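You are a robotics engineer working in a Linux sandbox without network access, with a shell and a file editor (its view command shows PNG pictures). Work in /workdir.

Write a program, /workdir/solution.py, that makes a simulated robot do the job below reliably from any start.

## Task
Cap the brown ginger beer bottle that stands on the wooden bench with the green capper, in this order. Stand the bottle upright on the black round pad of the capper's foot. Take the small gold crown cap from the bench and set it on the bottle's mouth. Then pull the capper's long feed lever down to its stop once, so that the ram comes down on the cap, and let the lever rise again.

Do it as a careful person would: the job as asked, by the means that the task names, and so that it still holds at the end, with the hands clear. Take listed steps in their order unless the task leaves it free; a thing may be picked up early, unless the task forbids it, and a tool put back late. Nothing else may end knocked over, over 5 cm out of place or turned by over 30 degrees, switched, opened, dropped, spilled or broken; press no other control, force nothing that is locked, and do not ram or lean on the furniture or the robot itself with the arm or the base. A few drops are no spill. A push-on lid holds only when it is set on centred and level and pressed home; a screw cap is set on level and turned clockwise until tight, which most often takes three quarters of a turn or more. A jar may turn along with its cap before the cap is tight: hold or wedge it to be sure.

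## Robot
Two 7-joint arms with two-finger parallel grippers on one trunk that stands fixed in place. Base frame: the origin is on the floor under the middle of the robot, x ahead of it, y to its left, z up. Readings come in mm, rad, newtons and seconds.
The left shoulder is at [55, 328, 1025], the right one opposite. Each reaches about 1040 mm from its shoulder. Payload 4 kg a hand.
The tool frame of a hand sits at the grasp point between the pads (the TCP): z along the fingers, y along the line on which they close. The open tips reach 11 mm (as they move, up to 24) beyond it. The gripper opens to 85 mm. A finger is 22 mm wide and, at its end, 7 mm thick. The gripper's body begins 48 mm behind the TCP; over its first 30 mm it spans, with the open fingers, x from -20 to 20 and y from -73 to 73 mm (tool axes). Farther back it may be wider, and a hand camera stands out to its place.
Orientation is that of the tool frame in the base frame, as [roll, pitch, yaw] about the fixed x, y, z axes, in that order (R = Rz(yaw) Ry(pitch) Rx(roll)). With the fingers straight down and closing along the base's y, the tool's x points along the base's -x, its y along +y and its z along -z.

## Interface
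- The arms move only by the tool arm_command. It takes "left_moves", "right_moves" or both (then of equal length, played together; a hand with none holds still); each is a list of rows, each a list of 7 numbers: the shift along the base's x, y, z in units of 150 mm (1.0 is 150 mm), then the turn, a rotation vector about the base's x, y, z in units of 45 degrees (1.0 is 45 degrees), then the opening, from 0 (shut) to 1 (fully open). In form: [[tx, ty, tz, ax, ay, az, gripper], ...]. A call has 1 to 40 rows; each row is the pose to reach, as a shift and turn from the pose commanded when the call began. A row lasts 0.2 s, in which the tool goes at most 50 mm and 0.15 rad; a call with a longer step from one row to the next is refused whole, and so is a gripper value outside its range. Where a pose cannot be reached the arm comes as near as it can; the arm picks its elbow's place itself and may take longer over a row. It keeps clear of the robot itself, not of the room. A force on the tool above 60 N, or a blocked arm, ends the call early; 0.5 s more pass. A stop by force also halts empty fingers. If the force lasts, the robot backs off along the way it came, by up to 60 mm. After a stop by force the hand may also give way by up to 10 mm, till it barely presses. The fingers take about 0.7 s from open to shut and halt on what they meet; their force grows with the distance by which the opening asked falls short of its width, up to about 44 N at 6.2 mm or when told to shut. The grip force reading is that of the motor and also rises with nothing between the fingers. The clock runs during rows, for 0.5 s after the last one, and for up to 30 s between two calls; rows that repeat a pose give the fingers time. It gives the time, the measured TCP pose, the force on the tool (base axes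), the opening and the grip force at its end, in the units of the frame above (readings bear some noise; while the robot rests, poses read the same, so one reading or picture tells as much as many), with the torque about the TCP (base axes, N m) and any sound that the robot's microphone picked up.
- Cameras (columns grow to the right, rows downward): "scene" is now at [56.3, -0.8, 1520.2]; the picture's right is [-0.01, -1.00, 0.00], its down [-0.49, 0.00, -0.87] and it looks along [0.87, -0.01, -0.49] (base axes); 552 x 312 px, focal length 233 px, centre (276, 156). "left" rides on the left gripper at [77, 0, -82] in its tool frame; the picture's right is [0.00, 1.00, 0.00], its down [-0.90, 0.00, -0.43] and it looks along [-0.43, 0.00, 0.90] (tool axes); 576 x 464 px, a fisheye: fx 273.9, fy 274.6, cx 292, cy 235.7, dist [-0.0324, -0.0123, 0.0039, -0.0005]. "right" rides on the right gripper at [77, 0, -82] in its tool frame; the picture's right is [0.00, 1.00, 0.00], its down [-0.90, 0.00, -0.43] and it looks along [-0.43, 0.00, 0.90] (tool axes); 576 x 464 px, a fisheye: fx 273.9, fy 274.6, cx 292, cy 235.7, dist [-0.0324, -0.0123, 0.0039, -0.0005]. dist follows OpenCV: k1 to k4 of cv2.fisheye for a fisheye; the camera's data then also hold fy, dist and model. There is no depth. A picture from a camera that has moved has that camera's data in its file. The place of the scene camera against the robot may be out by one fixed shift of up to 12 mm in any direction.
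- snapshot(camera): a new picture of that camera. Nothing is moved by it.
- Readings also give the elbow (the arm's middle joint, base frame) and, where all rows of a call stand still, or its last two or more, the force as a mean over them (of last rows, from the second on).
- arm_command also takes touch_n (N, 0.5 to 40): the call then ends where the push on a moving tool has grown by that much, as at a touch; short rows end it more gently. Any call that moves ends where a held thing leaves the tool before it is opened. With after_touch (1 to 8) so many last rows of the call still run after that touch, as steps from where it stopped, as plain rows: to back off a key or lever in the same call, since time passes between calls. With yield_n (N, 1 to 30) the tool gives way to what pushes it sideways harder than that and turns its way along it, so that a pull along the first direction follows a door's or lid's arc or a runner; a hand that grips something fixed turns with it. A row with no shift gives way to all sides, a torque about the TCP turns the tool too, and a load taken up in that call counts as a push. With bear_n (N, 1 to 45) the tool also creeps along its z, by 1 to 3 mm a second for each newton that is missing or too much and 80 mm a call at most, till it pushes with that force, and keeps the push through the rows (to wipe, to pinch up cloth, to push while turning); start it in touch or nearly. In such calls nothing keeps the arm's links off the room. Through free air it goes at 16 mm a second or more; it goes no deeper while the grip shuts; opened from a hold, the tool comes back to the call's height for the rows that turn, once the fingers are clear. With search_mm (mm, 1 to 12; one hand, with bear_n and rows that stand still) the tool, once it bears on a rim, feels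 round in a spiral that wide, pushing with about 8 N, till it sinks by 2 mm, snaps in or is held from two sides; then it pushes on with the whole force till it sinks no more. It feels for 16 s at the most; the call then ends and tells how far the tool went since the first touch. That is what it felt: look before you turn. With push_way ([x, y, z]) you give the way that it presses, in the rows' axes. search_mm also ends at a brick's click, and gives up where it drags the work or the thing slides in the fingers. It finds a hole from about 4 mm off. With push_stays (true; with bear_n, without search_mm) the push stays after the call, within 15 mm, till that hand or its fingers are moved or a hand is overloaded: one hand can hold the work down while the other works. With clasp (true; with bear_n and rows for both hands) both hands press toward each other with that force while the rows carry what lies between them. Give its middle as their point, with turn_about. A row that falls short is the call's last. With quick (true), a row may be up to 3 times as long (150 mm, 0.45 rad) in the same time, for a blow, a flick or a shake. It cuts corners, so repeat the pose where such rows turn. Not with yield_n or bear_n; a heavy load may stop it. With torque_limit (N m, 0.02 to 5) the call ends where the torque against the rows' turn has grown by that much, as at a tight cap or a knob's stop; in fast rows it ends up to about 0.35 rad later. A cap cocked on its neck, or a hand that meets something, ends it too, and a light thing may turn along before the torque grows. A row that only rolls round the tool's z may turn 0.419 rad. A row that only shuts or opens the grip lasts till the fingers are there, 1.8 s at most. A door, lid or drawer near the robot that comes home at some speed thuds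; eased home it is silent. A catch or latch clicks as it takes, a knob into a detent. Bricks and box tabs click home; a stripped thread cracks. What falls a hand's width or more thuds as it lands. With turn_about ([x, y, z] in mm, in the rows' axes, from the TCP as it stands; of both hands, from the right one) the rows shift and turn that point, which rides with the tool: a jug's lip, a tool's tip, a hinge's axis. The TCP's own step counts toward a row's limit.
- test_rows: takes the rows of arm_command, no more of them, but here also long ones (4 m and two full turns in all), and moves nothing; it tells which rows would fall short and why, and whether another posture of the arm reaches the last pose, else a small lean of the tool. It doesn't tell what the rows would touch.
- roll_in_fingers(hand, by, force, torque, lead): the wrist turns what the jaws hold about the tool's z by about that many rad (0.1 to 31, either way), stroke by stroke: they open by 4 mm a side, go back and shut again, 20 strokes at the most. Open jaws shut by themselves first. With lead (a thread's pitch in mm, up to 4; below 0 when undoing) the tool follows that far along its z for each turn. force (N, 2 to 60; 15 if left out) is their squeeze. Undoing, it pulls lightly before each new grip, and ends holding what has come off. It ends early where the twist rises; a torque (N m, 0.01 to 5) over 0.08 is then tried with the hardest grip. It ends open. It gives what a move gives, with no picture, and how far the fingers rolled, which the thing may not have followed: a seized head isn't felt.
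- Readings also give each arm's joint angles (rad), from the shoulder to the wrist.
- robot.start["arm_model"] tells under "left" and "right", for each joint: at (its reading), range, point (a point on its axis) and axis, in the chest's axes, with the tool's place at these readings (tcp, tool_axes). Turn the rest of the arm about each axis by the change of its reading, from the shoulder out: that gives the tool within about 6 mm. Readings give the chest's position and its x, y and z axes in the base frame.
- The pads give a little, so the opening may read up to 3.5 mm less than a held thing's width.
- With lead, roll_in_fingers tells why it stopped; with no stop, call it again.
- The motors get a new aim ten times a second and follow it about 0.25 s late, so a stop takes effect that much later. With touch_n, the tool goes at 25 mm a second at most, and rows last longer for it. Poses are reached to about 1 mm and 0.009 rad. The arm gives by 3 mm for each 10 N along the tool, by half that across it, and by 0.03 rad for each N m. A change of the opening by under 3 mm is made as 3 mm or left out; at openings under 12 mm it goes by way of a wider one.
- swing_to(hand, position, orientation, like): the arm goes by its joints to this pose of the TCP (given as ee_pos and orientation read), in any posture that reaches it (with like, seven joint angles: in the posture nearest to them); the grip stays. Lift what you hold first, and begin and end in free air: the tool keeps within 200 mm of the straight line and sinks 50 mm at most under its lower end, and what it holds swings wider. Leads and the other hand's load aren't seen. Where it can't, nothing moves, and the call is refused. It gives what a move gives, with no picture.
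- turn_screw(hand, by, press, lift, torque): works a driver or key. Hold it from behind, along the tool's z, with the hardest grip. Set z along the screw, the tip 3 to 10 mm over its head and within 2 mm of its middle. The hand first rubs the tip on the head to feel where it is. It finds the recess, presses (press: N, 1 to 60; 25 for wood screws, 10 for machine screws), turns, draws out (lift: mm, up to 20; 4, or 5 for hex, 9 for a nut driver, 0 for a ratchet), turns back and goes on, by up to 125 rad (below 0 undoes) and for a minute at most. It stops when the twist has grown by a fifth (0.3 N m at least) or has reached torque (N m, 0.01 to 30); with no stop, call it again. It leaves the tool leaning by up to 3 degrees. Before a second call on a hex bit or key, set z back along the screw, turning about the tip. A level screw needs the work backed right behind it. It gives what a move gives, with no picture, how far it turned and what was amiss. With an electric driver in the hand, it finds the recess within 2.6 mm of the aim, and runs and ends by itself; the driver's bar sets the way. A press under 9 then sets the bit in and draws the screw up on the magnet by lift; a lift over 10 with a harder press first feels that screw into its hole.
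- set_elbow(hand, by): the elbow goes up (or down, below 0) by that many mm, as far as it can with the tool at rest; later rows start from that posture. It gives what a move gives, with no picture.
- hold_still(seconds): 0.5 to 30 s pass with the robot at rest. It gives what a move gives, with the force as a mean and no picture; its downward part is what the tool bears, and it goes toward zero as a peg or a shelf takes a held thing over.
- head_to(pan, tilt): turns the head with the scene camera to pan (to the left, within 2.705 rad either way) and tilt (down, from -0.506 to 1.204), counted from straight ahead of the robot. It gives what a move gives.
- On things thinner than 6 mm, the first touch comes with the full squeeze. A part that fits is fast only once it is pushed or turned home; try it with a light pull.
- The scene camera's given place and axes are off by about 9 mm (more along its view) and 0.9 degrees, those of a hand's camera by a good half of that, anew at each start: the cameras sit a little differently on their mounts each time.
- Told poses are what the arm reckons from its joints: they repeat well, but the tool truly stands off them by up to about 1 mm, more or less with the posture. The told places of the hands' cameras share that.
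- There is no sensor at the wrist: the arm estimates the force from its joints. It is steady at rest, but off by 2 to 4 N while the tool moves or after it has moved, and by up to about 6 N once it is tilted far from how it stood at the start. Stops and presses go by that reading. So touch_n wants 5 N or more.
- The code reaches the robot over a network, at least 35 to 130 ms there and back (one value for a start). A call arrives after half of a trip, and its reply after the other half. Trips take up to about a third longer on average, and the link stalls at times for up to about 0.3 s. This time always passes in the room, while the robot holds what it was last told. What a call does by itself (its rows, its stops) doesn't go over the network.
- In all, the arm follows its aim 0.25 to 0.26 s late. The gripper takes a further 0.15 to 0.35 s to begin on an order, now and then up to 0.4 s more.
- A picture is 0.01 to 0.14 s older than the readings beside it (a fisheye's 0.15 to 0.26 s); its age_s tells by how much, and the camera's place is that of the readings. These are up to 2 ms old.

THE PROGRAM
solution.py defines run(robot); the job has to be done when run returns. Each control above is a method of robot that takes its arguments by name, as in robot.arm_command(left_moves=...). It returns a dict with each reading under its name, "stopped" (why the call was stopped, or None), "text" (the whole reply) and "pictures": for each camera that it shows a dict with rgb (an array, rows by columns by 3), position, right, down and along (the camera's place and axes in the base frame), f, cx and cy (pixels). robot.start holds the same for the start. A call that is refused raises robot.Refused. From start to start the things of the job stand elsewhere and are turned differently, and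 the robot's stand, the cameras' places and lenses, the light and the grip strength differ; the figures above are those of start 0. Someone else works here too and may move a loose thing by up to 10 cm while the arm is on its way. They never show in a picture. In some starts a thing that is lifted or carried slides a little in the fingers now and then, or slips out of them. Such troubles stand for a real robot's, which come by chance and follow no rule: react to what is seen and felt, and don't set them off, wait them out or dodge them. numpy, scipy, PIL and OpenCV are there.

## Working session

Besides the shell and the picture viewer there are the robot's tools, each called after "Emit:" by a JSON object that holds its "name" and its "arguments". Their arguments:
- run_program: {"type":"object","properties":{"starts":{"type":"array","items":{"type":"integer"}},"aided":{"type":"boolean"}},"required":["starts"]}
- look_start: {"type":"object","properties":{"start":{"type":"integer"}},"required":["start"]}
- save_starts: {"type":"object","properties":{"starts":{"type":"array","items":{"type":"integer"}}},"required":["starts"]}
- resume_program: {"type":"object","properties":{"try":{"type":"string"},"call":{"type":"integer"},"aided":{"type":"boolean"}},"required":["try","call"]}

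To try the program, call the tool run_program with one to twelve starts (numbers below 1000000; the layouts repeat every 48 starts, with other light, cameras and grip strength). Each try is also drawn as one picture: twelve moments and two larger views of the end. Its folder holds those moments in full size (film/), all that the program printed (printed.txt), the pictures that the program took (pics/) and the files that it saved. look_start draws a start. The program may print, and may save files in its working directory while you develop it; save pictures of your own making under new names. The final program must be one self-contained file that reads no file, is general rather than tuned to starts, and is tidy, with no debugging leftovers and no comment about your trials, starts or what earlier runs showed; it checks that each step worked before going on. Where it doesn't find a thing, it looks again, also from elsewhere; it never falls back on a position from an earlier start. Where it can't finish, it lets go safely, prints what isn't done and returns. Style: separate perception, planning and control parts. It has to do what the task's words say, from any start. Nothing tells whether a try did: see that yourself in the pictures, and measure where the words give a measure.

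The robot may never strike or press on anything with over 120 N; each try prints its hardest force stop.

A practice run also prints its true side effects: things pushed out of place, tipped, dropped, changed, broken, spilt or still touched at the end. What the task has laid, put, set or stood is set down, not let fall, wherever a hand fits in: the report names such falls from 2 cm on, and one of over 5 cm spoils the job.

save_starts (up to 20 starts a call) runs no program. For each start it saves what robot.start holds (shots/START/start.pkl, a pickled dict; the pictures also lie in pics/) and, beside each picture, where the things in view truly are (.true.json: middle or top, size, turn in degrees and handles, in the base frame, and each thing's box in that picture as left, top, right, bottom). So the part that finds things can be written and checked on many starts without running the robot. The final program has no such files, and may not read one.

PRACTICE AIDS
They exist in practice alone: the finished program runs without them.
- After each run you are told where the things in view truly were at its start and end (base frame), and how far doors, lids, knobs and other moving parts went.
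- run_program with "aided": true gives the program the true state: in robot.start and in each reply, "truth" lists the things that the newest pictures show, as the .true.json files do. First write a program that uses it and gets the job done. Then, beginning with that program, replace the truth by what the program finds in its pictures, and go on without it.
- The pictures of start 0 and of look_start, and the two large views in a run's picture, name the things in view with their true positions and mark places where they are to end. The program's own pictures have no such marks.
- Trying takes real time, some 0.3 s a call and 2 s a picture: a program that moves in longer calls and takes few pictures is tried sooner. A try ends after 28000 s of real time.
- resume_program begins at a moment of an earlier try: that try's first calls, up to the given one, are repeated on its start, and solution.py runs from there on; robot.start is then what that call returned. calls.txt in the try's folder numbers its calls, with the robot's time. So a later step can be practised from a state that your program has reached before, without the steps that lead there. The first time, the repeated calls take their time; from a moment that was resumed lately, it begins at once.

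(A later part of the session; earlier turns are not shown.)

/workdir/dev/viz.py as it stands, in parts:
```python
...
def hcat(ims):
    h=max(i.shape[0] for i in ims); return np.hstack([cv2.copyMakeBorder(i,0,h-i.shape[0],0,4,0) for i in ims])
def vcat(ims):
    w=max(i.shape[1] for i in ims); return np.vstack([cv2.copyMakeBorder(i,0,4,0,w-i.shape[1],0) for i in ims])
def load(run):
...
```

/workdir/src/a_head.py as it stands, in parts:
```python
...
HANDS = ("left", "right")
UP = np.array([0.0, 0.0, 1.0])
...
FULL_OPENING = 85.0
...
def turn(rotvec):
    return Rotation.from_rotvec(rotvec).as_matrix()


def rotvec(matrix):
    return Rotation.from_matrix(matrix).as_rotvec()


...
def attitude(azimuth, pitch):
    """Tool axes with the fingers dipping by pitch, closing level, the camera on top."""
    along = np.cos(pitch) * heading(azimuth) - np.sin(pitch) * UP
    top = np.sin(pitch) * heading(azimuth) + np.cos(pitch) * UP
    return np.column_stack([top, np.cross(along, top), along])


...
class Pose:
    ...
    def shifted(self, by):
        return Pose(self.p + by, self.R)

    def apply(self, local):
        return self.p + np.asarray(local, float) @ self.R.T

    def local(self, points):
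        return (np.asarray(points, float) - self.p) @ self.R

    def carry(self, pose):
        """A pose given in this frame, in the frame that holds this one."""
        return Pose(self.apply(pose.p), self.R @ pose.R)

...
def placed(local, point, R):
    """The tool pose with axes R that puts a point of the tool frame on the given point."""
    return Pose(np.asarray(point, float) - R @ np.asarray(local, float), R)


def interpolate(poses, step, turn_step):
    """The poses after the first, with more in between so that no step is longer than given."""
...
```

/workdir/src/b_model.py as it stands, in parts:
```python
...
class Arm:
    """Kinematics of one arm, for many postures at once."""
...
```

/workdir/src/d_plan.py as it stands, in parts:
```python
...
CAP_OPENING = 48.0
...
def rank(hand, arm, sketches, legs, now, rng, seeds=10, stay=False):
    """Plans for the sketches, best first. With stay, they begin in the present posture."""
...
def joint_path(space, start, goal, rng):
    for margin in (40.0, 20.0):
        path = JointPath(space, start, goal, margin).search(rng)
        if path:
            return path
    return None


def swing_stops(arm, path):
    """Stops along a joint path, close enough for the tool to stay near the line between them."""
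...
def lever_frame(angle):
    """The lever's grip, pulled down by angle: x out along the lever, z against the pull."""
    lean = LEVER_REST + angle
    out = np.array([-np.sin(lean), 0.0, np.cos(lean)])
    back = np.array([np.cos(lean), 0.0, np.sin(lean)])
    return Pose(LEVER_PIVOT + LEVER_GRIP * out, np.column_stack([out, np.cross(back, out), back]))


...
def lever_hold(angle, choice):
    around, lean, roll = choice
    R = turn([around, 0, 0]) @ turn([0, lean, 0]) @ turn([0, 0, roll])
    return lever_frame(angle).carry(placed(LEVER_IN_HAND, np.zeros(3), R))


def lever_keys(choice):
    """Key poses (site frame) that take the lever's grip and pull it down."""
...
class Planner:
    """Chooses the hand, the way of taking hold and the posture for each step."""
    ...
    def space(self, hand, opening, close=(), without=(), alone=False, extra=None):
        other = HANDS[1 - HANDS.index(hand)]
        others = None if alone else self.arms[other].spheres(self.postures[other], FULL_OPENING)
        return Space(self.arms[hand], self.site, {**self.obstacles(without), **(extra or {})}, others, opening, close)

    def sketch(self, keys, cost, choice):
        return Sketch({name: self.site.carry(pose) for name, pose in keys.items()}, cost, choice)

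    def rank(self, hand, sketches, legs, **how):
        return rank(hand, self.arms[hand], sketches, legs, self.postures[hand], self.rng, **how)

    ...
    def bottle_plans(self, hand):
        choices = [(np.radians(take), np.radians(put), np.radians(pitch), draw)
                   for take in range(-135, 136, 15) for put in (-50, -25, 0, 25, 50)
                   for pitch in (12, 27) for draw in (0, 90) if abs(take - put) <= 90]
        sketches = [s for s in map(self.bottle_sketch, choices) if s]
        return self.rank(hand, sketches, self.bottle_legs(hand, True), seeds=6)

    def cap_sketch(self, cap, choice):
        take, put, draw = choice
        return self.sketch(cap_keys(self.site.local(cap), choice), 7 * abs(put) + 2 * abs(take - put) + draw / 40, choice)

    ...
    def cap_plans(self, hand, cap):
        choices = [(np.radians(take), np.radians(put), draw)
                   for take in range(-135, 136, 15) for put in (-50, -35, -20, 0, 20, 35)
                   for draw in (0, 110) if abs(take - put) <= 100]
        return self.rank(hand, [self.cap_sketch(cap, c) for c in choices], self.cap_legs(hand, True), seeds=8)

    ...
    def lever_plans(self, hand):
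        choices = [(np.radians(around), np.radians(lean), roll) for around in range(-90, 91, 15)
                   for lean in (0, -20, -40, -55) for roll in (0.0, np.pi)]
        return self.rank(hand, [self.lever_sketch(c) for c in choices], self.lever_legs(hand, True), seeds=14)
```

```bash
cd /workdir/src; cat > e_control.py <<'E'
# ======================================================================== control

class Driver:
    """Moves the arms and keeps track of what they were told and what they report."""

    def __init__(self, robot):
        self.robot, self.reading = robot, robot.start
        self.aim = {hand: self.pose(hand) for hand in HANDS}
        self.opening = {hand: min(self.width(hand), FULL_OPENING) for hand in HANDS}

    def pose(self, hand):
        return Pose(np.array(self.reading[f"{hand}_ee_pos"], float),
                    Rotation.from_euler("xyz", self.reading[f"{hand}_orientation"]).as_matrix())

    def posture(self, hand):
        return np.array(self.reading[f"{hand}_joint angles"], float)

    def force(self, hand):
        return np.array(self.reading[f"{hand}_wrist_force"], float)

    def width(self, hand):
        return self.reading[f"{hand}_gripper_width"]

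    def rows(self, hand, poses):
        start, grip = self.aim[hand], self.opening[hand] / FULL_OPENING
        return [[*map(float, (pose.p - start.p) / 150), *map(float, rotvec(pose.R @ start.R.T) / (np.pi / 4)), grip]
                for pose in poses]

    def send(self, hand, poses, **options):
        """Play the poses, one for each row. Returns why the arm stopped early, or None."""
        for k in range(0, len(poses), 40):
            part = poses[k:k + 40]
            self.reading = self.robot.arm_command(**{f"{hand}_moves": self.rows(hand, part)}, **options)
            self.aim[hand] = self.pose(hand) if self.reading["stopped"] else part[-1]
            if self.reading["stopped"]:
                return self.reading["stopped"]
        return None

    def move(self, hand, *keys, speed=120.0, **options):
        """Go straight through the key poses at the given speed (mm/s)."""
        poses = interpolate([self.aim[hand], *keys], 0.2 * speed, min(0.12, speed / 900))
        return self.send(hand, poses, **options)

    def grip(self, hand, opening):
        self.opening[hand] = opening
        self.send(hand, [self.aim[hand]])
        return self.width(hand)

    def swing(self, hand, pose, posture):
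        self.reading = self.robot.swing_to(
            hand=hand, position=pose.p.tolist(), like=posture.tolist(),
            orientation=Rotation.from_matrix(pose.R).as_euler("xyz").tolist())
        self.aim[hand] = self.pose(hand) if self.reading["stopped"] else pose
        return self.reading["stopped"]

    def rest(self, seconds=0.5):
        self.reading = self.robot.hold_still(seconds=seconds)

    def picture(self, camera):
        return self.robot.snapshot(camera=camera)["pictures"][camera]


E
cd ../dev; cat > xlib2.py <<'E'
import pickle,time
np.set_printoptions(precision=2,suppress=True,linewidth=170)
class Spy:
    def __init__(s,robot): s.r=robot; s.start=robot.start; s.Refused=robot.Refused; s.log=[]; s.last=robot.start
    def __getattr__(s,n):
        def f(**kw):
            r=getattr(s.r,n)(**kw); s.log.append((n,r))
            if 'left_ee_pos' in r: s.last=r
            if r.get('truth'): s.truth=r['truth']
            return r
        return f
class X:
    def __init__(s,robot):
        s.spy=Spy(robot); s.d=Driver(s.spy); d=robot.start
        s.spy.truth=d['truth']
        f=s.T('bottle capper foot'); s.site=Pose(np.array(f['top'][:2]+[0.]),turn([0,0,np.radians(f['yaw']+90)]))
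        model=d.get('arm_model') or pickle.load(open('/workdir/shots/0/start.pkl','rb'))['arm_model']
        s.pl=Planner({h:Arm(model[h],Pose(np.array([0,0,1024.8]),np.eye(3))) for h in HANDS},s.site)
        s.sync(); s.pl.bottle=s.foot('ginger beer bottle')
    def T(s,n): return next((t for t in s.spy.truth if t['name']==n),None)
    def foot(s,n):
        t=s.T(n); return np.array(t['centre'][:2]+[t['foot_top_z'][0]])
    def sync(s): s.pl.postures={h:s.d.posture(h) for h in HANDS}
    def say(s,h,tag):
        r=s.d.reading; print(f"[{len(s.spy.log)}] {tag}: t={r['time_s']} p={s.site.local(s.d.pose(h).p)} aim={s.site.local(s.d.aim[h].p)} F={s.site.R.T@s.d.force(h)} w={s.d.width(h)} gf={r[h+'_finger_force']} {r['stopped'] or ''} {[l for l in r['text'].splitlines() if 'sound' in l]or ''}")
    def travel(s,h,goal):
        s.sync(); t=time.time(); path=joint_path(s.pl.space(h,s.d.width(h)),s.pl.postures[h],goal,s.pl.rng)
        print('path',len(path),round(time.time()-t,1))
        for q in swing_stops(s.pl.arms[h],path):
            q0=s.d.posture(h); s.d.swing(h,s.pl.arms[h].pose(q),q); s.say(h,f'swing {np.abs(q-q0).max():.2f} dq={np.abs(s.d.posture(h)-q).max():.3f}')
        s.sync()
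    def goto(s,h,pose):
        s.sync(); sp=s.pl.space(h,s.d.width(h))
        P=s.pl.rank(h,[s.pl.sketch({'a':pose,'b':pose},0,())],[(1,sp)],seeds=40)
        s.travel(h,P[0].posture)
    def tell(s,cam,*names):
        s.d.picture(cam)
        for n in names:
            t=s.T(n)
            if t: print('   ',n,s.site.local(t['centre']),t.get('tilt'),t.get('foot_top_z'),t.get('now'))
    def save(s): pickle.dump((s.site.R,s.site.p,s.spy.log),open('log.pkl','wb'))
E
cat > e2.py <<'E'
def run(robot):
    x=X(robot); d=x.d; h='left'; pl=x.pl
    try:
        cap=x.foot('crown cap')
        x.goto(h,Pose(np.array([-200,-50,1330.]),attitude(np.radians(170),np.radians(20))) ) if 0 else None
        P=pl.bottle_plans(h)[0]; k=P.sketch.keys; print(P.sketch.choice,P.room)
        x.travel(h,P.posture); x.tell(h,'ginger beer bottle')
        d.move(h,k['near']); x.say(h,'near'); x.tell(h)
        d.move(h,k['grip'],speed=60); x.say(h,'grip'); x.tell(h)
        d.grip(h,0); x.say(h,'shut'); x.tell(h,'ginger beer bottle')
        d.move(h,k['lifted'],speed=60); x.say(h,'lifted'); d.rest(); x.say(h,'rest')
        d.move(h,k['drawn'],k['before'],k['over'],speed=90); x.say(h,'over'); x.tell(h,'ginger beer bottle')
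        d.move(h,k['stood'].shifted(-5*UP),speed=15,touch_n=6); x.say(h,'stood'); x.tell(h,'ginger beer bottle')
        d.grip(h,85); x.say(h,'open')
        d.move(h,k['clear']); x.say(h,'clear'); x.tell(h,'ginger beer bottle')
        pl.bottle=x.foot('ginger beer bottle'); x.sync()
        P=pl.cap_plans(h,cap)[0]; k=P.sketch.keys; print(P.sketch.choice,P.room)
        x.travel(h,P.posture); d.grip(h,CAP_OPENING); x.tell(h,'crown cap')
        d.move(h,k['grip'].shifted(8*UP),speed=60); x.say(h,'hover'); x.tell(h)
        d.move(h,k['grip'].shifted(-6*UP),speed=10,touch_n=6); x.say(h,'touch')
        d.move(h,d.aim[h].shifted(1.3*UP)); x.say(h,'up')
        d.grip(h,0); x.say(h,'shut'); x.tell(h,'crown cap')
        d.move(h,k['lifted'],speed=60); x.say(h,'lifted'); x.tell(h,'crown cap')
        d.move(h,k['drawn'],k['below'],k['facing']); x.say(h,'facing'); x.tell(h,'crown cap','ginger beer bottle'); x.tell('scene')
    finally: x.save()
E
cat > mk.sh <<'E'
#!/bin/bash
cd /workdir; cat src/a_head.py src/b_model.py src/d_plan.py src/e_control.py dev/xlib2.py dev/$1.py > solution.py
E
chmod +x mk.sh; ./mk.sh e2
```

```text
(no output)
```

Emit:
{"name": "run_program", "arguments": {"starts": [2], "aided": true}}

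```text
start 2: the program ran to its end; ended at 45 s after 35 calls; force stops 0; side effects: crown cap is still touched; picture: runs/005_start2/film.png
truly, at the start (base frame, mm): ginger beer bottle middle [499.0, 272.0, 1011.0], turned -165.0 degrees; bottle capper foot top [651.0, 255.0, 923.0], turned -45.0 degrees; crown cap middle [589.0, 71.0, 908.0], turned -85.0 degrees; left ginger beer bottle's neck top [499.0, 272.0, 1111.0], turned -165.0 degrees; bottle capper lever middle [676.0, 234.0, 1378.0], turned to -0.0 degrees (shut 0.0, open 85.0); jam jar middle [399.0, -344.0, 1209.0], turned -159.0 degrees; jam jar middle [470.0, -274.0, 1209.0], turned -179.0 degrees; jam jar middle [327.0, -421.0, 1209.0], turned -143.0 degrees; jam jar middle [469.0, -424.0, 1209.0], turned -118.0 degrees; jam jar middle [538.0, -351.0, 1209.0], turned -85.0 degrees; fruit press plate middle [332.0, 516.0, 1250.0], slid to 0.0 (shut 0.0, open 172.0); fruit press crank middle [298.0, 482.0, 1312.0], turned to 0.0 degrees (shut 0.0, open 360.0); jam jar middle [396.0, -494.0, 1209.0], turned -113.0 degrees; storage jar middle [471.0, -297.0, 1550.0], turned -139.0 degrees; capper ram middle [651.0, 255.0, 1232.0], slid to -0.0 (shut 0.0, open 50.0); berry bowl middle [636.0, 523.0, 926.0], turned -135.0 degrees
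truly, at the end (base frame, mm): ginger beer bottle middle [652.0, 255.0, 1029.0], turned 179.0 degrees; bottle capper foot top [651.0, 255.0, 923.0], turned -45.0 degrees; crown cap middle [617.0, 221.0, 1142.0], turned -84.0 degrees; left ginger beer bottle's neck top [652.0, 255.0, 1129.0], turned 179.0 degrees; bottle capper lever middle [676.0, 234.0, 1378.0], turned to -0.0 degrees (shut 0.0, open 85.0); capper ram middle [651.0, 255.0, 1232.0], slid to -0.0 (shut 0.0, open 50.0); jam jar middle [399.0, -344.0, 1209.0], turned -159.0 degrees; jam jar middle [470.0, -274.0, 1209.0], turned -179.0 degrees; jam jar middle [327.0, -421.0, 1209.0], turned -143.0 degrees; jam jar middle [469.0, -424.0, 1209.0], turned -118.0 degrees; jam jar middle [538.0, -351.0, 1209.0], turned -85.0 degrees; jam jar middle [396.0, -494.0, 1209.0], turned -113.0 degrees; storage jar middle [471.0, -297.0, 1550.0], turned -139.0 degrees; can crusher ram middle [863.0, -14.0, 1166.0], slid to -0.0 (shut 0.0, open 115.0); strawberry middle [655.0, 502.0, 924.0], turned -45.0 degrees; strawberry middle [619.0, 506.0, 925.0], turned -133.0 degrees
truly, parts that move: bottle capper lever turns from 0 (shut) to 85 (open) degrees: -0 at the start, -0 to -0 on the way, -0 at the end; fruit press plate slides from 0 (shut) to 172 (open) mm: 0 at the start, 0 to 0 on the way, 0 at the end; fruit press crank turns from 0 (shut) to 360 (open) degrees: 0 at the start, 0 to 0 on the way, 0 at the end; capper ram slides from 0 (shut) to 50 (open) mm: -0 at the start, -0 to -0 on the way, -0 at the end; can crusher lever turns from 0 (shut) to 85 (open) degrees: -0 at the start, -0 to -0 on the way, -0 at the end; can crusher ram slides from 0 (shut) to 115 (open) mm: -0 at the start, -0 to -0 on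 the way, -0 at the end
gf=36.4  
    ginger beer bottle [ -95.46  119.5  1011.  ] 0 [905.0, 1117.0] None
[13] lifted: t=21.0 p=[ -97.93  119.43 1022.  ] aim=[ -98.04  118.81 1022.36] F=[ 2.19  2.62 -5.4 ] w=58.8 gf=37.0  
[14] rest: t=22.0 p=[ -98.08  119.29 1021.8 ] aim=[ -98.04  118.81 1022.36] F=[ 2.19  2.19 -5.1 ] w=58.8 gf=35.9  
[15] over: t=25.0 p=[  -2.33   -0.21 1022.2 ] aim=[  -2.67    0.   1022.36] F=[ 1.98  3.54 -4.9 ] w=58.8 gf=36.3  
    ginger beer bottle [   0.71   -0.71 1042.  ] 0 [936.0, 1148.0] None
[17] stood: t=27.0 p=[  -2.4     0.14 1009.5 ] aim=[  -2.4     0.14 1009.5 ] F=[ 0.57  2.97 -1.5 ] w=58.8 gf=36.9 stopped in row 6 (left hand): the force on the tool changed by as much as was asked; the commanded pose now lies on the row's line, as far along as the tool got 
    ginger beer bottle [   0.71   -0.71 1029.  ] 0 [923.0, 1135.0] None
[19] open: t=28.2 p=[  -2.4     0.14 1009.7 ] aim=[  -2.4     0.14 1009.5 ] F=[1.7  3.82 0.8 ] w=85.3 gf=0.0  
[20] clear: t=29.9 p=[-103.59   -0.49 1010.1 ] aim=[-102.67    0.   1009.36] F=[1.48 3.32 0.2 ] w=85.3 gf=0.1  
    ginger beer bottle [   0.71   -0.71 1029.  ] 0 [923.0, 1135.0] None
(np.float64(0.0), np.float64(0.0), 0) 26.601669311523438
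path 2 0.0
[22] swing 0.38 dq=0.005: t=32.0 p=[-211.71  -86.27  986.3 ] aim=[-211.52  -86.27  986.71] F=[2.12 2.69 1.2 ] w=85.3 gf=0.2  
    crown cap [-173.95  -86.27  908.  ] 0 [905.0, 912.0] None
[25] hover: t=35.0 p=[-185.76  -85.91  934.5 ] aim=[-186.52  -86.27  934.71] F=[0.35 4.03 0.4 ] w=48.4 gf=0.1  
[27] touch: t=37.4 p=[-186.89  -86.62  924.3 ] aim=[-186.89  -86.62  924.3 ] F=[1.13 3.54 1.4 ] w=48.4 gf=0.1 stopped in row 7 (left hand): the force on the tool changed by as much as was asked; the commanded pose now lies on the row's line, as far along as the tool got 
[28] up: t=38.1 p=[-186.39  -85.56  925.2 ] aim=[-186.89  -86.62  925.6 ] F=[0.71 3.68 0.7 ] w=48.4 gf=0.1  
[29] shut: t=40.0 p=[-186.53  -86.13  925.5 ] aim=[-186.89  -86.62  925.6 ] F=[ 1.27  3.39 -0.5 ] w=34.0 gf=36.6  
    crown cap [-173.95  -86.27  909.  ] 0 [905.0, 912.0] None
[31] lifted: t=41.3 p=[-185.76  -85.21  959.6 ] aim=[-186.52  -86.27  958.71] F=[ 1.13  3.39 -0.1 ] w=34.0 gf=36.7  
    crown cap [-172.53  -84.85  943.  ] 0 [939.0, 946.0] None
[33] facing: t=44.7 p=[ -65.76    0.57 1154.9 ] aim=[ -66.07   -0.   1154.4 ] F=[0.71 3.25 1.1 ] w=34.0 gf=37.4  
    crown cap [ -48.08    0.   1142.  ] 16 [1133.0, 1152.0] None
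    ginger beer bottle [   0.71   -0.71 1029.  ] 0 [923.0, 1135.0] None
```

```bash
cd /workdir/runs/005_start2; head -12 printed.txt | cut -c1-200; cd /workdir/dev; python3 - <<'E'
from viz import *
C=load('005_start2')
print(len(C))
ims=[C[i]['rgb'][:,:,::-1] for i in (0,1,3,6,7,8,9,11)]
ims=[cv2.resize(i,None,fx=0.75,fy=0.75,interpolation=cv2.INTER_AREA) for i in ims]
cv2.imwrite('../pics/a.png',vcat([hcat(ims[:4]),hcat(ims[4:])]))
E
```

```text
(np.float64(0.2617993877991494), np.float64(0.0), np.float64(0.47123889803846897), 0) 33.5068473815918
path 6 0.3
[1] swing 0.05 dq=0.042: t=1.7 p=[-141.7  246.5 1138.5] aim=[-141.35  246.35 1137.68] F=[-0.85  0.99  0.  ] w=85.3 gf=0.1  
[2] swing 0.39 dq=0.013: t=3.6 p=[-131.95  103.24 1184.6 ] aim=[-131.5   103.41 1184.71] F=[-0.64  1.77 -1.2 ] w=85.3 gf=0.0  
[3] swing 0.92 dq=0.060: t=7.0 p=[-140.29  -97.44 1367.4 ] aim=[-140.67  -97.7  1367.43] F=[-1.2   2.33  0.6 ] w=85.3 gf=0.1  
[4] swing 0.79 dq=0.011: t=10.0 p=[ -84.64 -148.28 1292.7 ] aim=[ -84.98 -148.   1292.83] F=[1.34 3.32 2.5 ] w=85.3 gf=0.1  
[5] swing 1.30 dq=0.005: t=14.5 p=[-218.78   86.69 1041.  ] aim=[-218.78   86.46 1041.36] F=[1.91 3.75 0.  ] w=85.3 gf=0.0  
    ginger beer bottle [ -95.46  119.5  1011.  ] 0 [905.0, 1117.0] None
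[7] near: t=15.9 p=[-157.76  103.17  990.7 ] aim=[-157.93  102.76  991.36] F=[1.91 3.61 1.2 ] w=85.3 gf=0.1  
[9] grip: t=17.8 p=[-98.22 118.58 991.1 ] aim=[-98.04 118.81 991.36] F=[1.27 3.11 0.4 ] w=85.3 gf=0.1  
[11] shut: t=19.7 p=[-98.29 119.22 991.4 ] aim=[-98.04 118.81 991.36] F=[ 0.85  2.97 -0.6 ] w=58.8 gf=36.4  
    ginger beer bottle [ -95.46  119.5  1011.  ] 0 [905.0, 1117.0] None
13
```

View /workdir/pics/a.png

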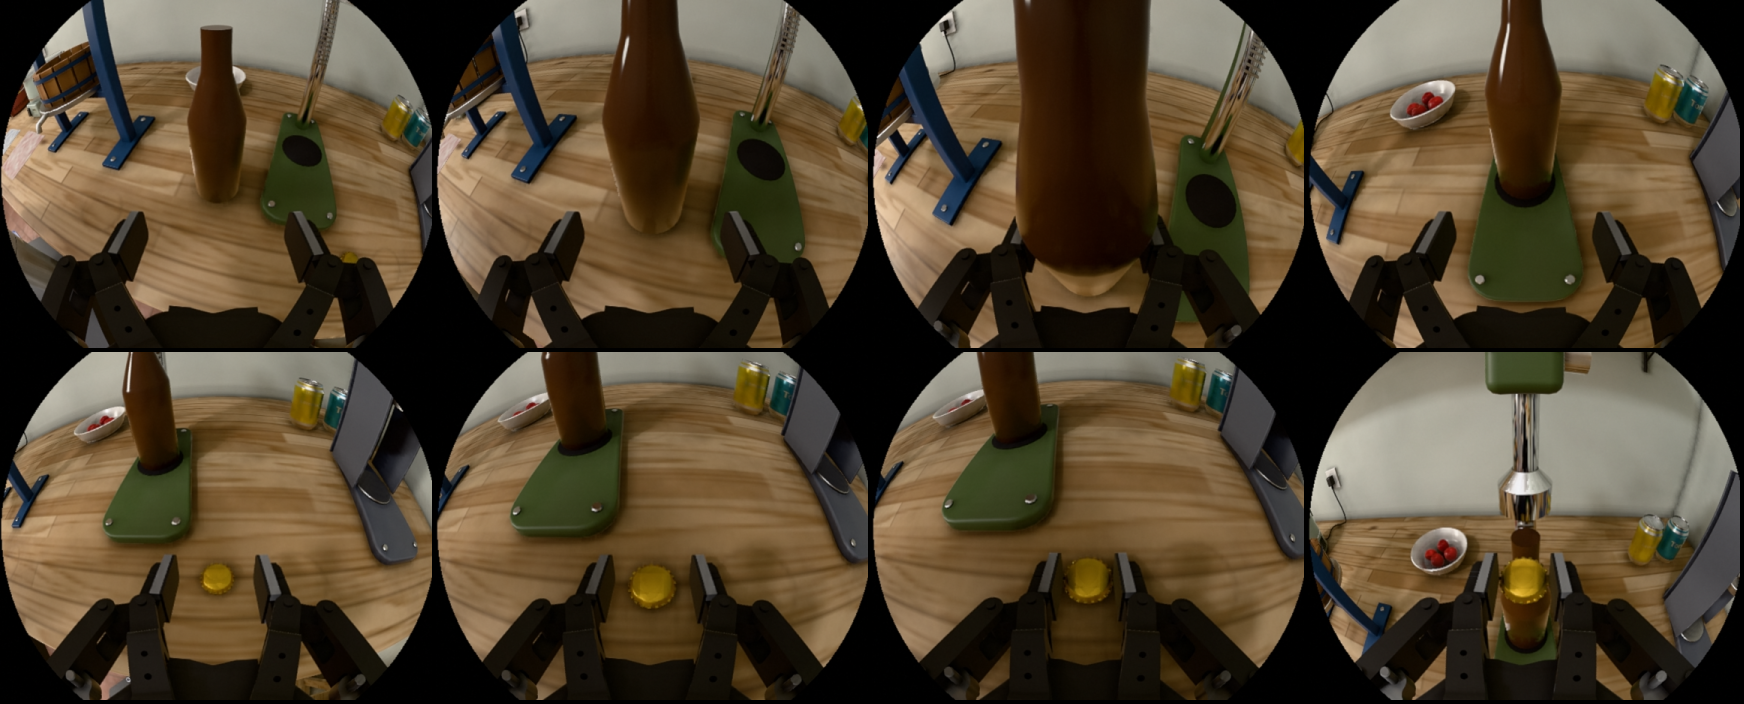

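```bash
cd /workdir/dev; python3 - <<'E'
s=open('xlib2.py').read()
s=s.replace("s.spy.truth=d['truth']","s.spy.truth=d.get('truth') or robot.snapshot(camera='scene')['truth']")
open('xlib2.py','w').write(s)
E
cat > e3.py <<'E'
def run(robot):
    x=X(robot); d=x.d; h='left'; pl=x.pl
    try:
        d.opening[h]=0
        k=pl.cap_sketch(x.site.apply([-174,-86,905]),(0,0,0)).keys
        d.move(h,k['facing']); d.rest(); x.say(h,'facing')
        off=pl.bottle-x.site.apply([0,0,923]); off[2]=0
        d.move(h,k['over'].shifted(off),speed=25,touch_n=6); x.say(h,'over'); x.tell(h,'crown cap','ginger beer bottle')
        d.move(h,k['seated'].shifted(off+3*UP),speed=25); x.say(h,'level'); x.tell(h,'crown cap','ginger beer bottle')
        d.move(h,k['seated'].shifted(off-5*UP),speed=8,touch_n=5); x.say(h,'seated'); x.tell(h,'crown cap','ginger beer bottle')
        d.grip(h,46); x.say(h,'open'); x.tell(h,'crown cap','ginger beer bottle')
        d.move(h,k['clear'],speed=60); x.say(h,'clear'); x.tell(h,'crown cap','ginger beer bottle')
        x.sync(); P=pl.lever_plans(h)[0]; k=P.sketch.keys; print(np.degrees(P.sketch.choice),P.room)
        x.travel(h,P.posture); d.grip(h,LEVER_OPENING); x.tell(h)
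        d.move(h,k['grip'],speed=60); x.say(h,'at'); d.grip(h,0); x.say(h,'shut')
        for a in (10,20,30,40,45,50,55,60,65,70,75,80,83,85,87):
            r=d.move(h,x.site.carry(lever_hold(np.radians(a),P.sketch.choice)),speed=60)
            lf=x.site.carry(lever_frame(np.radians(a))); F=lf.R.T@d.force(h); e=lf.R.T@(d.pose(h).p-d.aim[h].p)
            x.d.picture('scene'); print(len(x.spy.log),a,'F',F,'err',e,r,x.T('bottle capper lever')['now'],x.T('capper ram')['now'],(x.T('crown cap') or {}).get('foot_top_z'),[l for l in d.reading['text'].splitlines() if 'sound' in l])
            if r or abs(F[2])>45: break
    finally: x.save()
E
./mk.sh e3
```

```text
(no output)
```

Emit:
{"name": "resume_program", "arguments": {"try": "005_start2", "call": 33, "aided": true}}

```text
start 2: the program ran to its end; ended at 85 s after 40 calls; force stops 0; side effects: capper lever is still touched; picture: runs/006_start2/film.png
truly, at the start (base frame, mm): ginger beer bottle middle [499.0, 272.0, 1011.0], turned -165.0 degrees; bottle capper foot top [651.0, 255.0, 923.0], turned -45.0 degrees; crown cap middle [589.0, 71.0, 908.0], turned -85.0 degrees; left ginger beer bottle's neck top [499.0, 272.0, 1111.0], turned -165.0 degrees; bottle capper lever middle [676.0, 234.0, 1378.0], turned to -0.0 degrees (shut 0.0, open 85.0); jam jar middle [399.0, -344.0, 1209.0], turned -159.0 degrees; jam jar middle [470.0, -274.0, 1209.0], turned -179.0 degrees; jam jar middle [327.0, -421.0, 1209.0], turned -143.0 degrees; jam jar middle [469.0, -424.0, 1209.0], turned -118.0 degrees; jam jar middle [538.0, -351.0, 1209.0], turned -85.0 degrees; fruit press plate middle [332.0, 516.0, 1250.0], slid to 0.0 (shut 0.0, open 172.0); fruit press crank middle [298.0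, 482.0, 1312.0], turned to 0.0 degrees (shut 0.0, open 360.0); jam jar middle [396.0, -494.0, 1209.0], turned -113.0 degrees; storage jar middle [471.0, -297.0, 1550.0], turned -139.0 degrees; capper ram middle [651.0, 255.0, 1232.0], slid to -0.0 (shut 0.0, open 50.0); berry bowl middle [636.0, 523.0, 926.0], turned -135.0 degrees
truly, at the end (base frame, mm): ginger beer bottle middle [652.0, 255.0, 1029.0], turned 179.0 degrees; bottle capper foot top [651.0, 255.0, 923.0], turned -45.0 degrees; left ginger beer bottle's neck top [652.0, 255.0, 1129.0], turned 179.0 degrees; bottle capper lever middle [622.0, 180.0, 1323.0], turned to 55.2 degrees (shut 0.0, open 85.0); jam jar middle [399.0, -344.0, 1209.0], turned -159.0 degrees; jam jar middle [470.0, -274.0, 1209.0], turned -179.0 degrees; jam jar middle [327.0, -421.0, 1209.0], turned -143.0 degrees; capper ram middle [651.0, 255.0, 1200.0], slid to 32.5 (shut 0.0, open 50.0); jam jar middle [469.0, -424.0, 1209.0], turned -118.0 degrees; jam jar middle [538.0, -351.0, 1209.0], turned -85.0 degrees; jam jar middle [396.0, -494.0, 1209.0], turned -113.0 degrees; storage jar middle [471.0, -297.0, 1550.0], turned -139.0 degrees; can crusher lever middle [888.0, -34.0, 1346.0], turned to -0.0 degrees (shut 0.0, open 85.0); can crusher ram middle [863.0, -14.0, 1166.0], slid to -0.0 (shut 0.0, open 115.0); pickle jar middle [823.0, 353.0, 1549.0], turned -5.0 degrees; pickle jar middle [753.0, 425.0, 1549.0], turned -84.0 degrees
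truly, parts that move: bottle capper lever turns from 0 (shut) to 85 (open) degrees: -0 at the start, -0 to 55.2 on the way, 55.2 at the end; fruit press plate slides from 0 (shut) to 172 (open) mm: 0 at the start, 0 to 0 on the way, 0 at the end; fruit press crank turns from 0 (shut) to 360 (open) degrees: 0 at the start, 0 to 0 on the way, 0 at the end; capper ram slides from 0 (shut) to 50 (open) mm: -0 at the start, -0 to 32.5 on the way, 32.5 at the end; can crusher lever turns from 0 (shut) to 85 (open) degrees: -0 at the start, -0 to -0 on the way, -0 at the end; can crusher ram slides from 0 (shut) to 115 (open) mm: -0 at the start, -0 to -0 on the way, -0 at the end; hops jar clip turns from 0 (shut) to 80 (open) degrees: -0 at the start, -0 to -0 on the way, -0 at the end
 1149.9 ] F=[0.71 3.82 1.2 ] w=34.0 gf=36.4 stopped in row 5 (left hand): the force on the tool changed by as much as was asked; the commanded pose now lies on the row's line, as far along as the tool got 
    crown cap [   0.71   -0.71 1133.  ] 0 [1129.0, 1137.0] None
    ginger beer bottle [   0.71   -0.71 1029.  ] 0 [923.0, 1135.0] None
[9] open: t=54.9 p=[ -11.88   -0.85 1149.9 ] aim=[ -11.88   -0.85 1149.9 ] F=[0.64 3.75 0.6 ] w=46.8 gf=0.1  
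    crown cap [   0.71   -0.71 1133.  ] 0 [1130.0, 1137.0] None
    ginger beer bottle [   0.71   -0.71 1029.  ] 0 [923.0, 1135.0] None
[11] clear: t=57.2 p=[-103.03    0.07 1150.8 ] aim=[-102.57    0.   1150.71] F=[ 0.99  3.82 -0.5 ] w=46.3 gf=0.0  
    crown cap [   0.71   -0.71 1133.  ] 0 [1130.0, 1137.0] None
    ginger beer bottle [   0.71   -0.71 1029.  ] 0 [923.0, 1135.0] None
[-60. -40.   0.] 54.929298400878906
path 4 0.2
[13] swing 1.43 dq=0.047: t=62.6 p=[-170.98 -229.67 1597.6 ] aim=[-170.69 -230.04 1597.11] F=[-1.13  4.38  3.1 ] w=46.8 gf=0.0  
[14] swing 1.43 dq=0.050: t=67.4 p=[ -41.86   17.11 1528.6 ] aim=[ -42.16   17.02 1528.82] F=[0.28 2.26 0.6 ] w=46.8 gf=0.2  
[15] swing 0.08 dq=0.077: t=68.4 p=[ -40.87   28.57 1510.5 ] aim=[ -40.44   28.84 1510.69] F=[1.84 0.71 1.  ] w=46.3 gf=0.1  
[16] swing 0.10 dq=0.005: t=69.2 p=[ -46.53   26.45 1492.9 ] aim=[ -46.68   26.04 1492.3 ] F=[0.14 3.25 0.3 ] w=46.3 gf=0.1  
[19] at: t=72.6 p=[  -6.29  -30.33 1442.3 ] aim=[  -6.84  -30.35 1442.73] F=[0.57 2.26 1.2 ] w=60.3 gf=0.1  
[20] shut: t=74.0 p=[  -7.07  -30.41 1442.2 ] aim=[  -6.84  -30.35 1442.73] F=[-1.41  0.85  0.9 ] w=23.7 gf=36.8  
22 10 F [-0.1  -2.62  2.57] err [-0.4  -0.01  2.2 ] None 9.2 5.4 [1130.0, 1137.0] []
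24 20 F [-1.48 -1.27  4.5 ] err [-0.75 -0.15  1.54] None 19.3 11.3 [1130.0, 1137.0] []
26 30 F [-1.15 -2.62  4.4 ] err [-0.27 -0.29  1.63] None 29.3 17.2 [1130.0, 1137.0] []
28 40 F [-2.12 -1.2   6.62] err [-0.16 -0.22  2.05] None 39.2 23.0 [1130.0, 1137.0] []
30 45 F [-0.85 -2.55  8.03] err [0.16 0.06 2.23] None 44.1 25.9 [1130.0, 1137.0] []
32 50 F [-1.67 -3.11  6.94] err [ 0.12 -0.01  2.28] None 49.1 28.9 [1130.0, 1137.0] []
34 55 F [-3.36 -2.26 12.71] err [ 0.09 -0.22  6.23] None 52.8 31.0 [1129.0, 1136.0] []
36 60 F [-4.66  2.4  25.83] err [-0.17 -0.65 14.46] None 54.8 32.2 [-100000.0, -99993.0] []
38 65 F [-9.57  3.96 43.19] err [-1.09 -1.35 27.39] None 55.0 32.4 [-100000.0, -99993.0] []
40 70 F [-13.8    3.25  55.48] err [-3.73 -4.4  37.86] None 55.2 32.5 [-100000.0, -99993.0] []
```

```bash
cd /workdir/runs/006_start2; head -12 printed.txt | cut -c1-170; cd /workdir/dev; python3 - <<'E'
from viz import *
C=load('006_start2')
print(len(C))
ims=[C[i]['rgb'][:,:,::-1][130:330,200:380] for i in (0,1,2,3,4)]
ims=[cv2.resize(i,None,fx=1.9,fy=1.9,interpolation=cv2.INTER_CUBIC) for i in ims]
b=[cv2.resize(C[i]['rgb'][:,:,::-1],None,fx=1.5,fy=1.5) for i in (9,-1)]
cv2.imwrite('../pics/a.png',vcat([hcat(ims),hcat(b)]))
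import pickle
log=pickle.load(open('../runs/006_start2/log.pkl','rb'))[2]
for n,r in log[-12:]:
    if n!='snapshot': print([ (k,v) for k,v in r.items() if not k.startswith(('left','right','chest','head','text','truth'))], r['left_wrist_torque'])
print([t for t in log[-1][1]['truth'] if 'cap' in t['name'] or 'ginger' in t['name']])
E
```

```text
[2] facing: t=46.6 p=[ -66.19   -0.   1154.1 ] aim=[ -66.07   -0.   1154.4 ] F=[-1.2   4.31  0.7 ] w=34.0 gf=36.4  
[3] over: t=49.1 p=[ -17.25   -0.99 1153.2 ] aim=[ -17.36   -0.71 1154.4 ] F=[0.85 3.54 0.6 ] w=34.0 gf=37.0  
    crown cap [   0.71   -0.71 1141.  ] 16 [1131.0, 1151.0] None
    ginger beer bottle [   0.71   -0.71 1029.  ] 0 [923.0, 1135.0] None
[5] level: t=52.0 p=[ -12.02   -0.99 1152.8 ] aim=[ -11.86   -0.71 1153.71] F=[1.13 3.82 0.5 ] w=34.0 gf=37.3  
    crown cap [   0.71   -0.71 1136.  ] 0 [1132.0, 1140.0] None
    ginger beer bottle [   0.71   -0.71 1029.  ] 0 [923.0, 1135.0] None
[7] seated: t=53.7 p=[ -11.88   -0.85 1149.9 ] aim=[ -11.88   -0.85 1149.9 ] F=[0.71 3.82 1.2 ] w=34.0 gf=36.4 stopped in row 5 (left hand): the force on the tool changed
    crown cap [   0.71   -0.71 1133.  ] 0 [1129.0, 1137.0] None
    ginger beer bottle [   0.71   -0.71 1029.  ] 0 [923.0, 1135.0] None
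[9] open: t=54.9 p=[ -11.88   -0.85 1149.9 ] aim=[ -11.88   -0.85 1149.9 ] F=[0.64 3.75 0.6 ] w=46.8 gf=0.1  
    crown cap [   0.71   -0.71 1133.  ] 0 [1130.0, 1137.0] None
16
[('stopped', None), ('time_s', 79.9), ('pictures', {})] [-0.98, 0.12, -0.47]
[('stopped', None), ('time_s', 80.9), ('pictures', {})] [-1.04, -0.11, -0.71]
[('stopped', None), ('time_s', 81.9), ('pictures', {})] [-1.42, 0.42, -0.89]
[('stopped', None), ('time_s', 82.9), ('pictures', {})] [-1.36, 1.21, -0.97]
[('stopped', None), ('time_s', 83.9), ('pictures', {})] [-1.48, 1.07, -1.39]
[('stopped', None), ('time_s', 84.9), ('pictures', {})] [-1.43, 0.67, -1.11]
[{'name': 'ginger beer bottle', 'centre': [652.0, 255.0, 1029.0], 'size': [60.0, 60.0, 212.0], 'yaw': 179.0, 'tilt': 0, 'foot_top_z': [923.0, 1135.0]}, {'name': 'bottle capper foot', 'top': [651.0, 255.0, 923.0], 'size': [68.0, 68.0], 'yaw': -45.0}, {'name': 'crown cap', 'centre': [-49497.0, -76650.0, -99996.0], 'size': [32.0, 34.0, 7.0], 'yaw': -85.0, 'tilt': 0, 'foot_top_z': [-100000.0, -99993.0]}, {'name': "left ginger beer bottle's neck", 'top': [652.0, 255.0, 1129.0], 'size': [36.0, 36.0], 'yaw': 179.0}, {'name': 'bottle capper lever', 'centre': [622.0, 180.0, 1323.0], 'handles': [[586.0, 143.0, 1349.0]], 'moves': 'turns', 'axis': [0.71, -0.71, 0.0], 'pivot': [687.0, 244.0, 1277.0], 'now': 55.2, 'shut_open': [0.0, 85.0]}, {'name': 'capper ram', 'centre': [651.0, 255.0, 1200.0], 'moves': 'slides', 'axis': [0.0, 0.0, -1.0], 'now': 32.5, 'shut_open': [0.0, 50.0]}]
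```

View /workdir/pics/a.png

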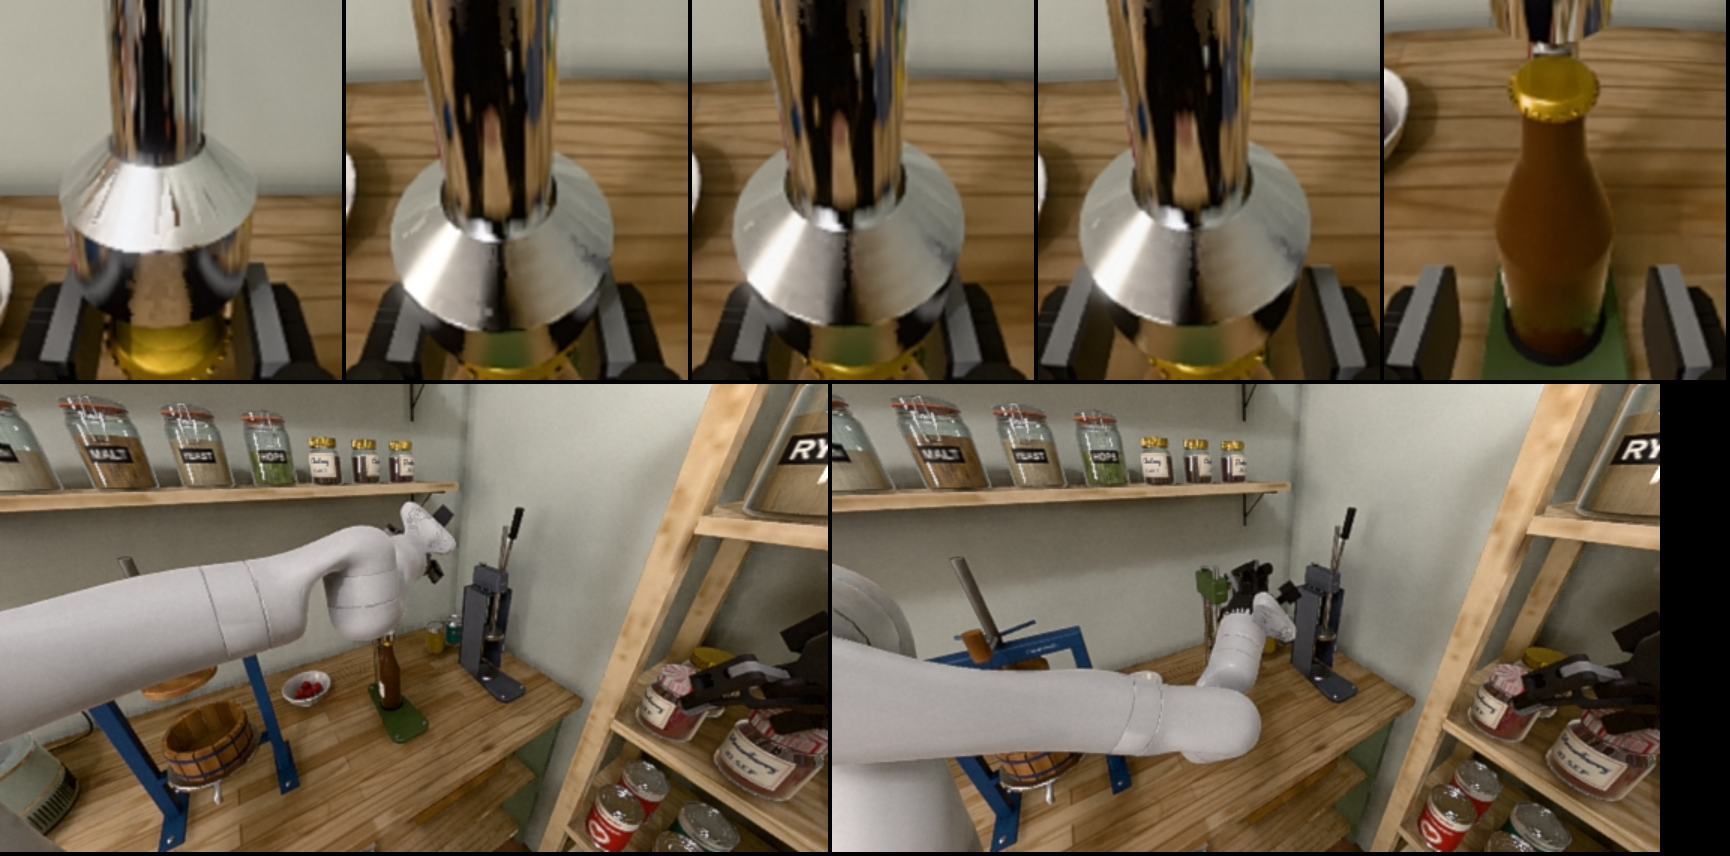

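```bash
cd /workdir/dev; sed -n '60,68p' ../runs/006_start2/calls.txt | tr '\n' ';'; cat > e4.py <<'E'
def run(robot):
    x=X(robot); d=x.d; h='left'; pl=x.pl
    try:
        d.opening[h]=0; ch=tuple(np.radians([-60,-40,0]))
        hold=lambda a: x.site.carry(lever_hold(np.radians(a),ch))
        d.aim[h]=hold(45)
        for a in (49,51,52,53,54,55,56,57,58,60,62,64):
            r=d.move(h,hold(a),speed=60)
            lf=x.site.carry(lever_frame(np.radians(a))); F=lf.R.T@d.force(h); e=lf.R.T@(d.pose(h).p-d.aim[h].p)
            extra=[l for l in d.reading['text'].splitlines() if not l.startswith(('left','right','chest','head','time'))]
            x.d.picture('scene'); print(a,'F',F.round(),'err',e.round(1),r,x.T('bottle capper lever')['now'],x.T('capper ram')['now'],(x.T('crown cap') or {}).get('foot_top_z'),extra)
        d.move(h,*[hold(a) for a in range(60,-1,-5)],speed=80); x.say(h,'up')
        d.grip(h,60); d.move(h,x.site.carry(lever_keys(ch)['look']))
        x.goto(h,placed([0,0,0],[-90,0,1150],attitude(0,np.radians(10))))
        x.tell(h,'crown cap','ginger beer bottle'); print([t['name'] for t in x.spy.truth if 'cap' in t['name']])
        x.goto(h,placed([0,0,0],[-250,-60,1350],attitude(np.radians(-100),np.radians(10))) if 0 else placed([0,0,0],[-300,60,1400],attitude(np.radians(-130),np.radians(-10))))
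        x.tell(h)
    finally: x.save()
E
./mk.sh e4
```

```text
60 78.8 s arm_command;61 78.9 s snapshot;62 79.9 s arm_command;63 79.9 s snapshot;64 80.9 s arm_command;65 80.9 s snapshot;66 81.9 s arm_command;67 82.0 s snapshot;68 82.9 s arm_command;
```

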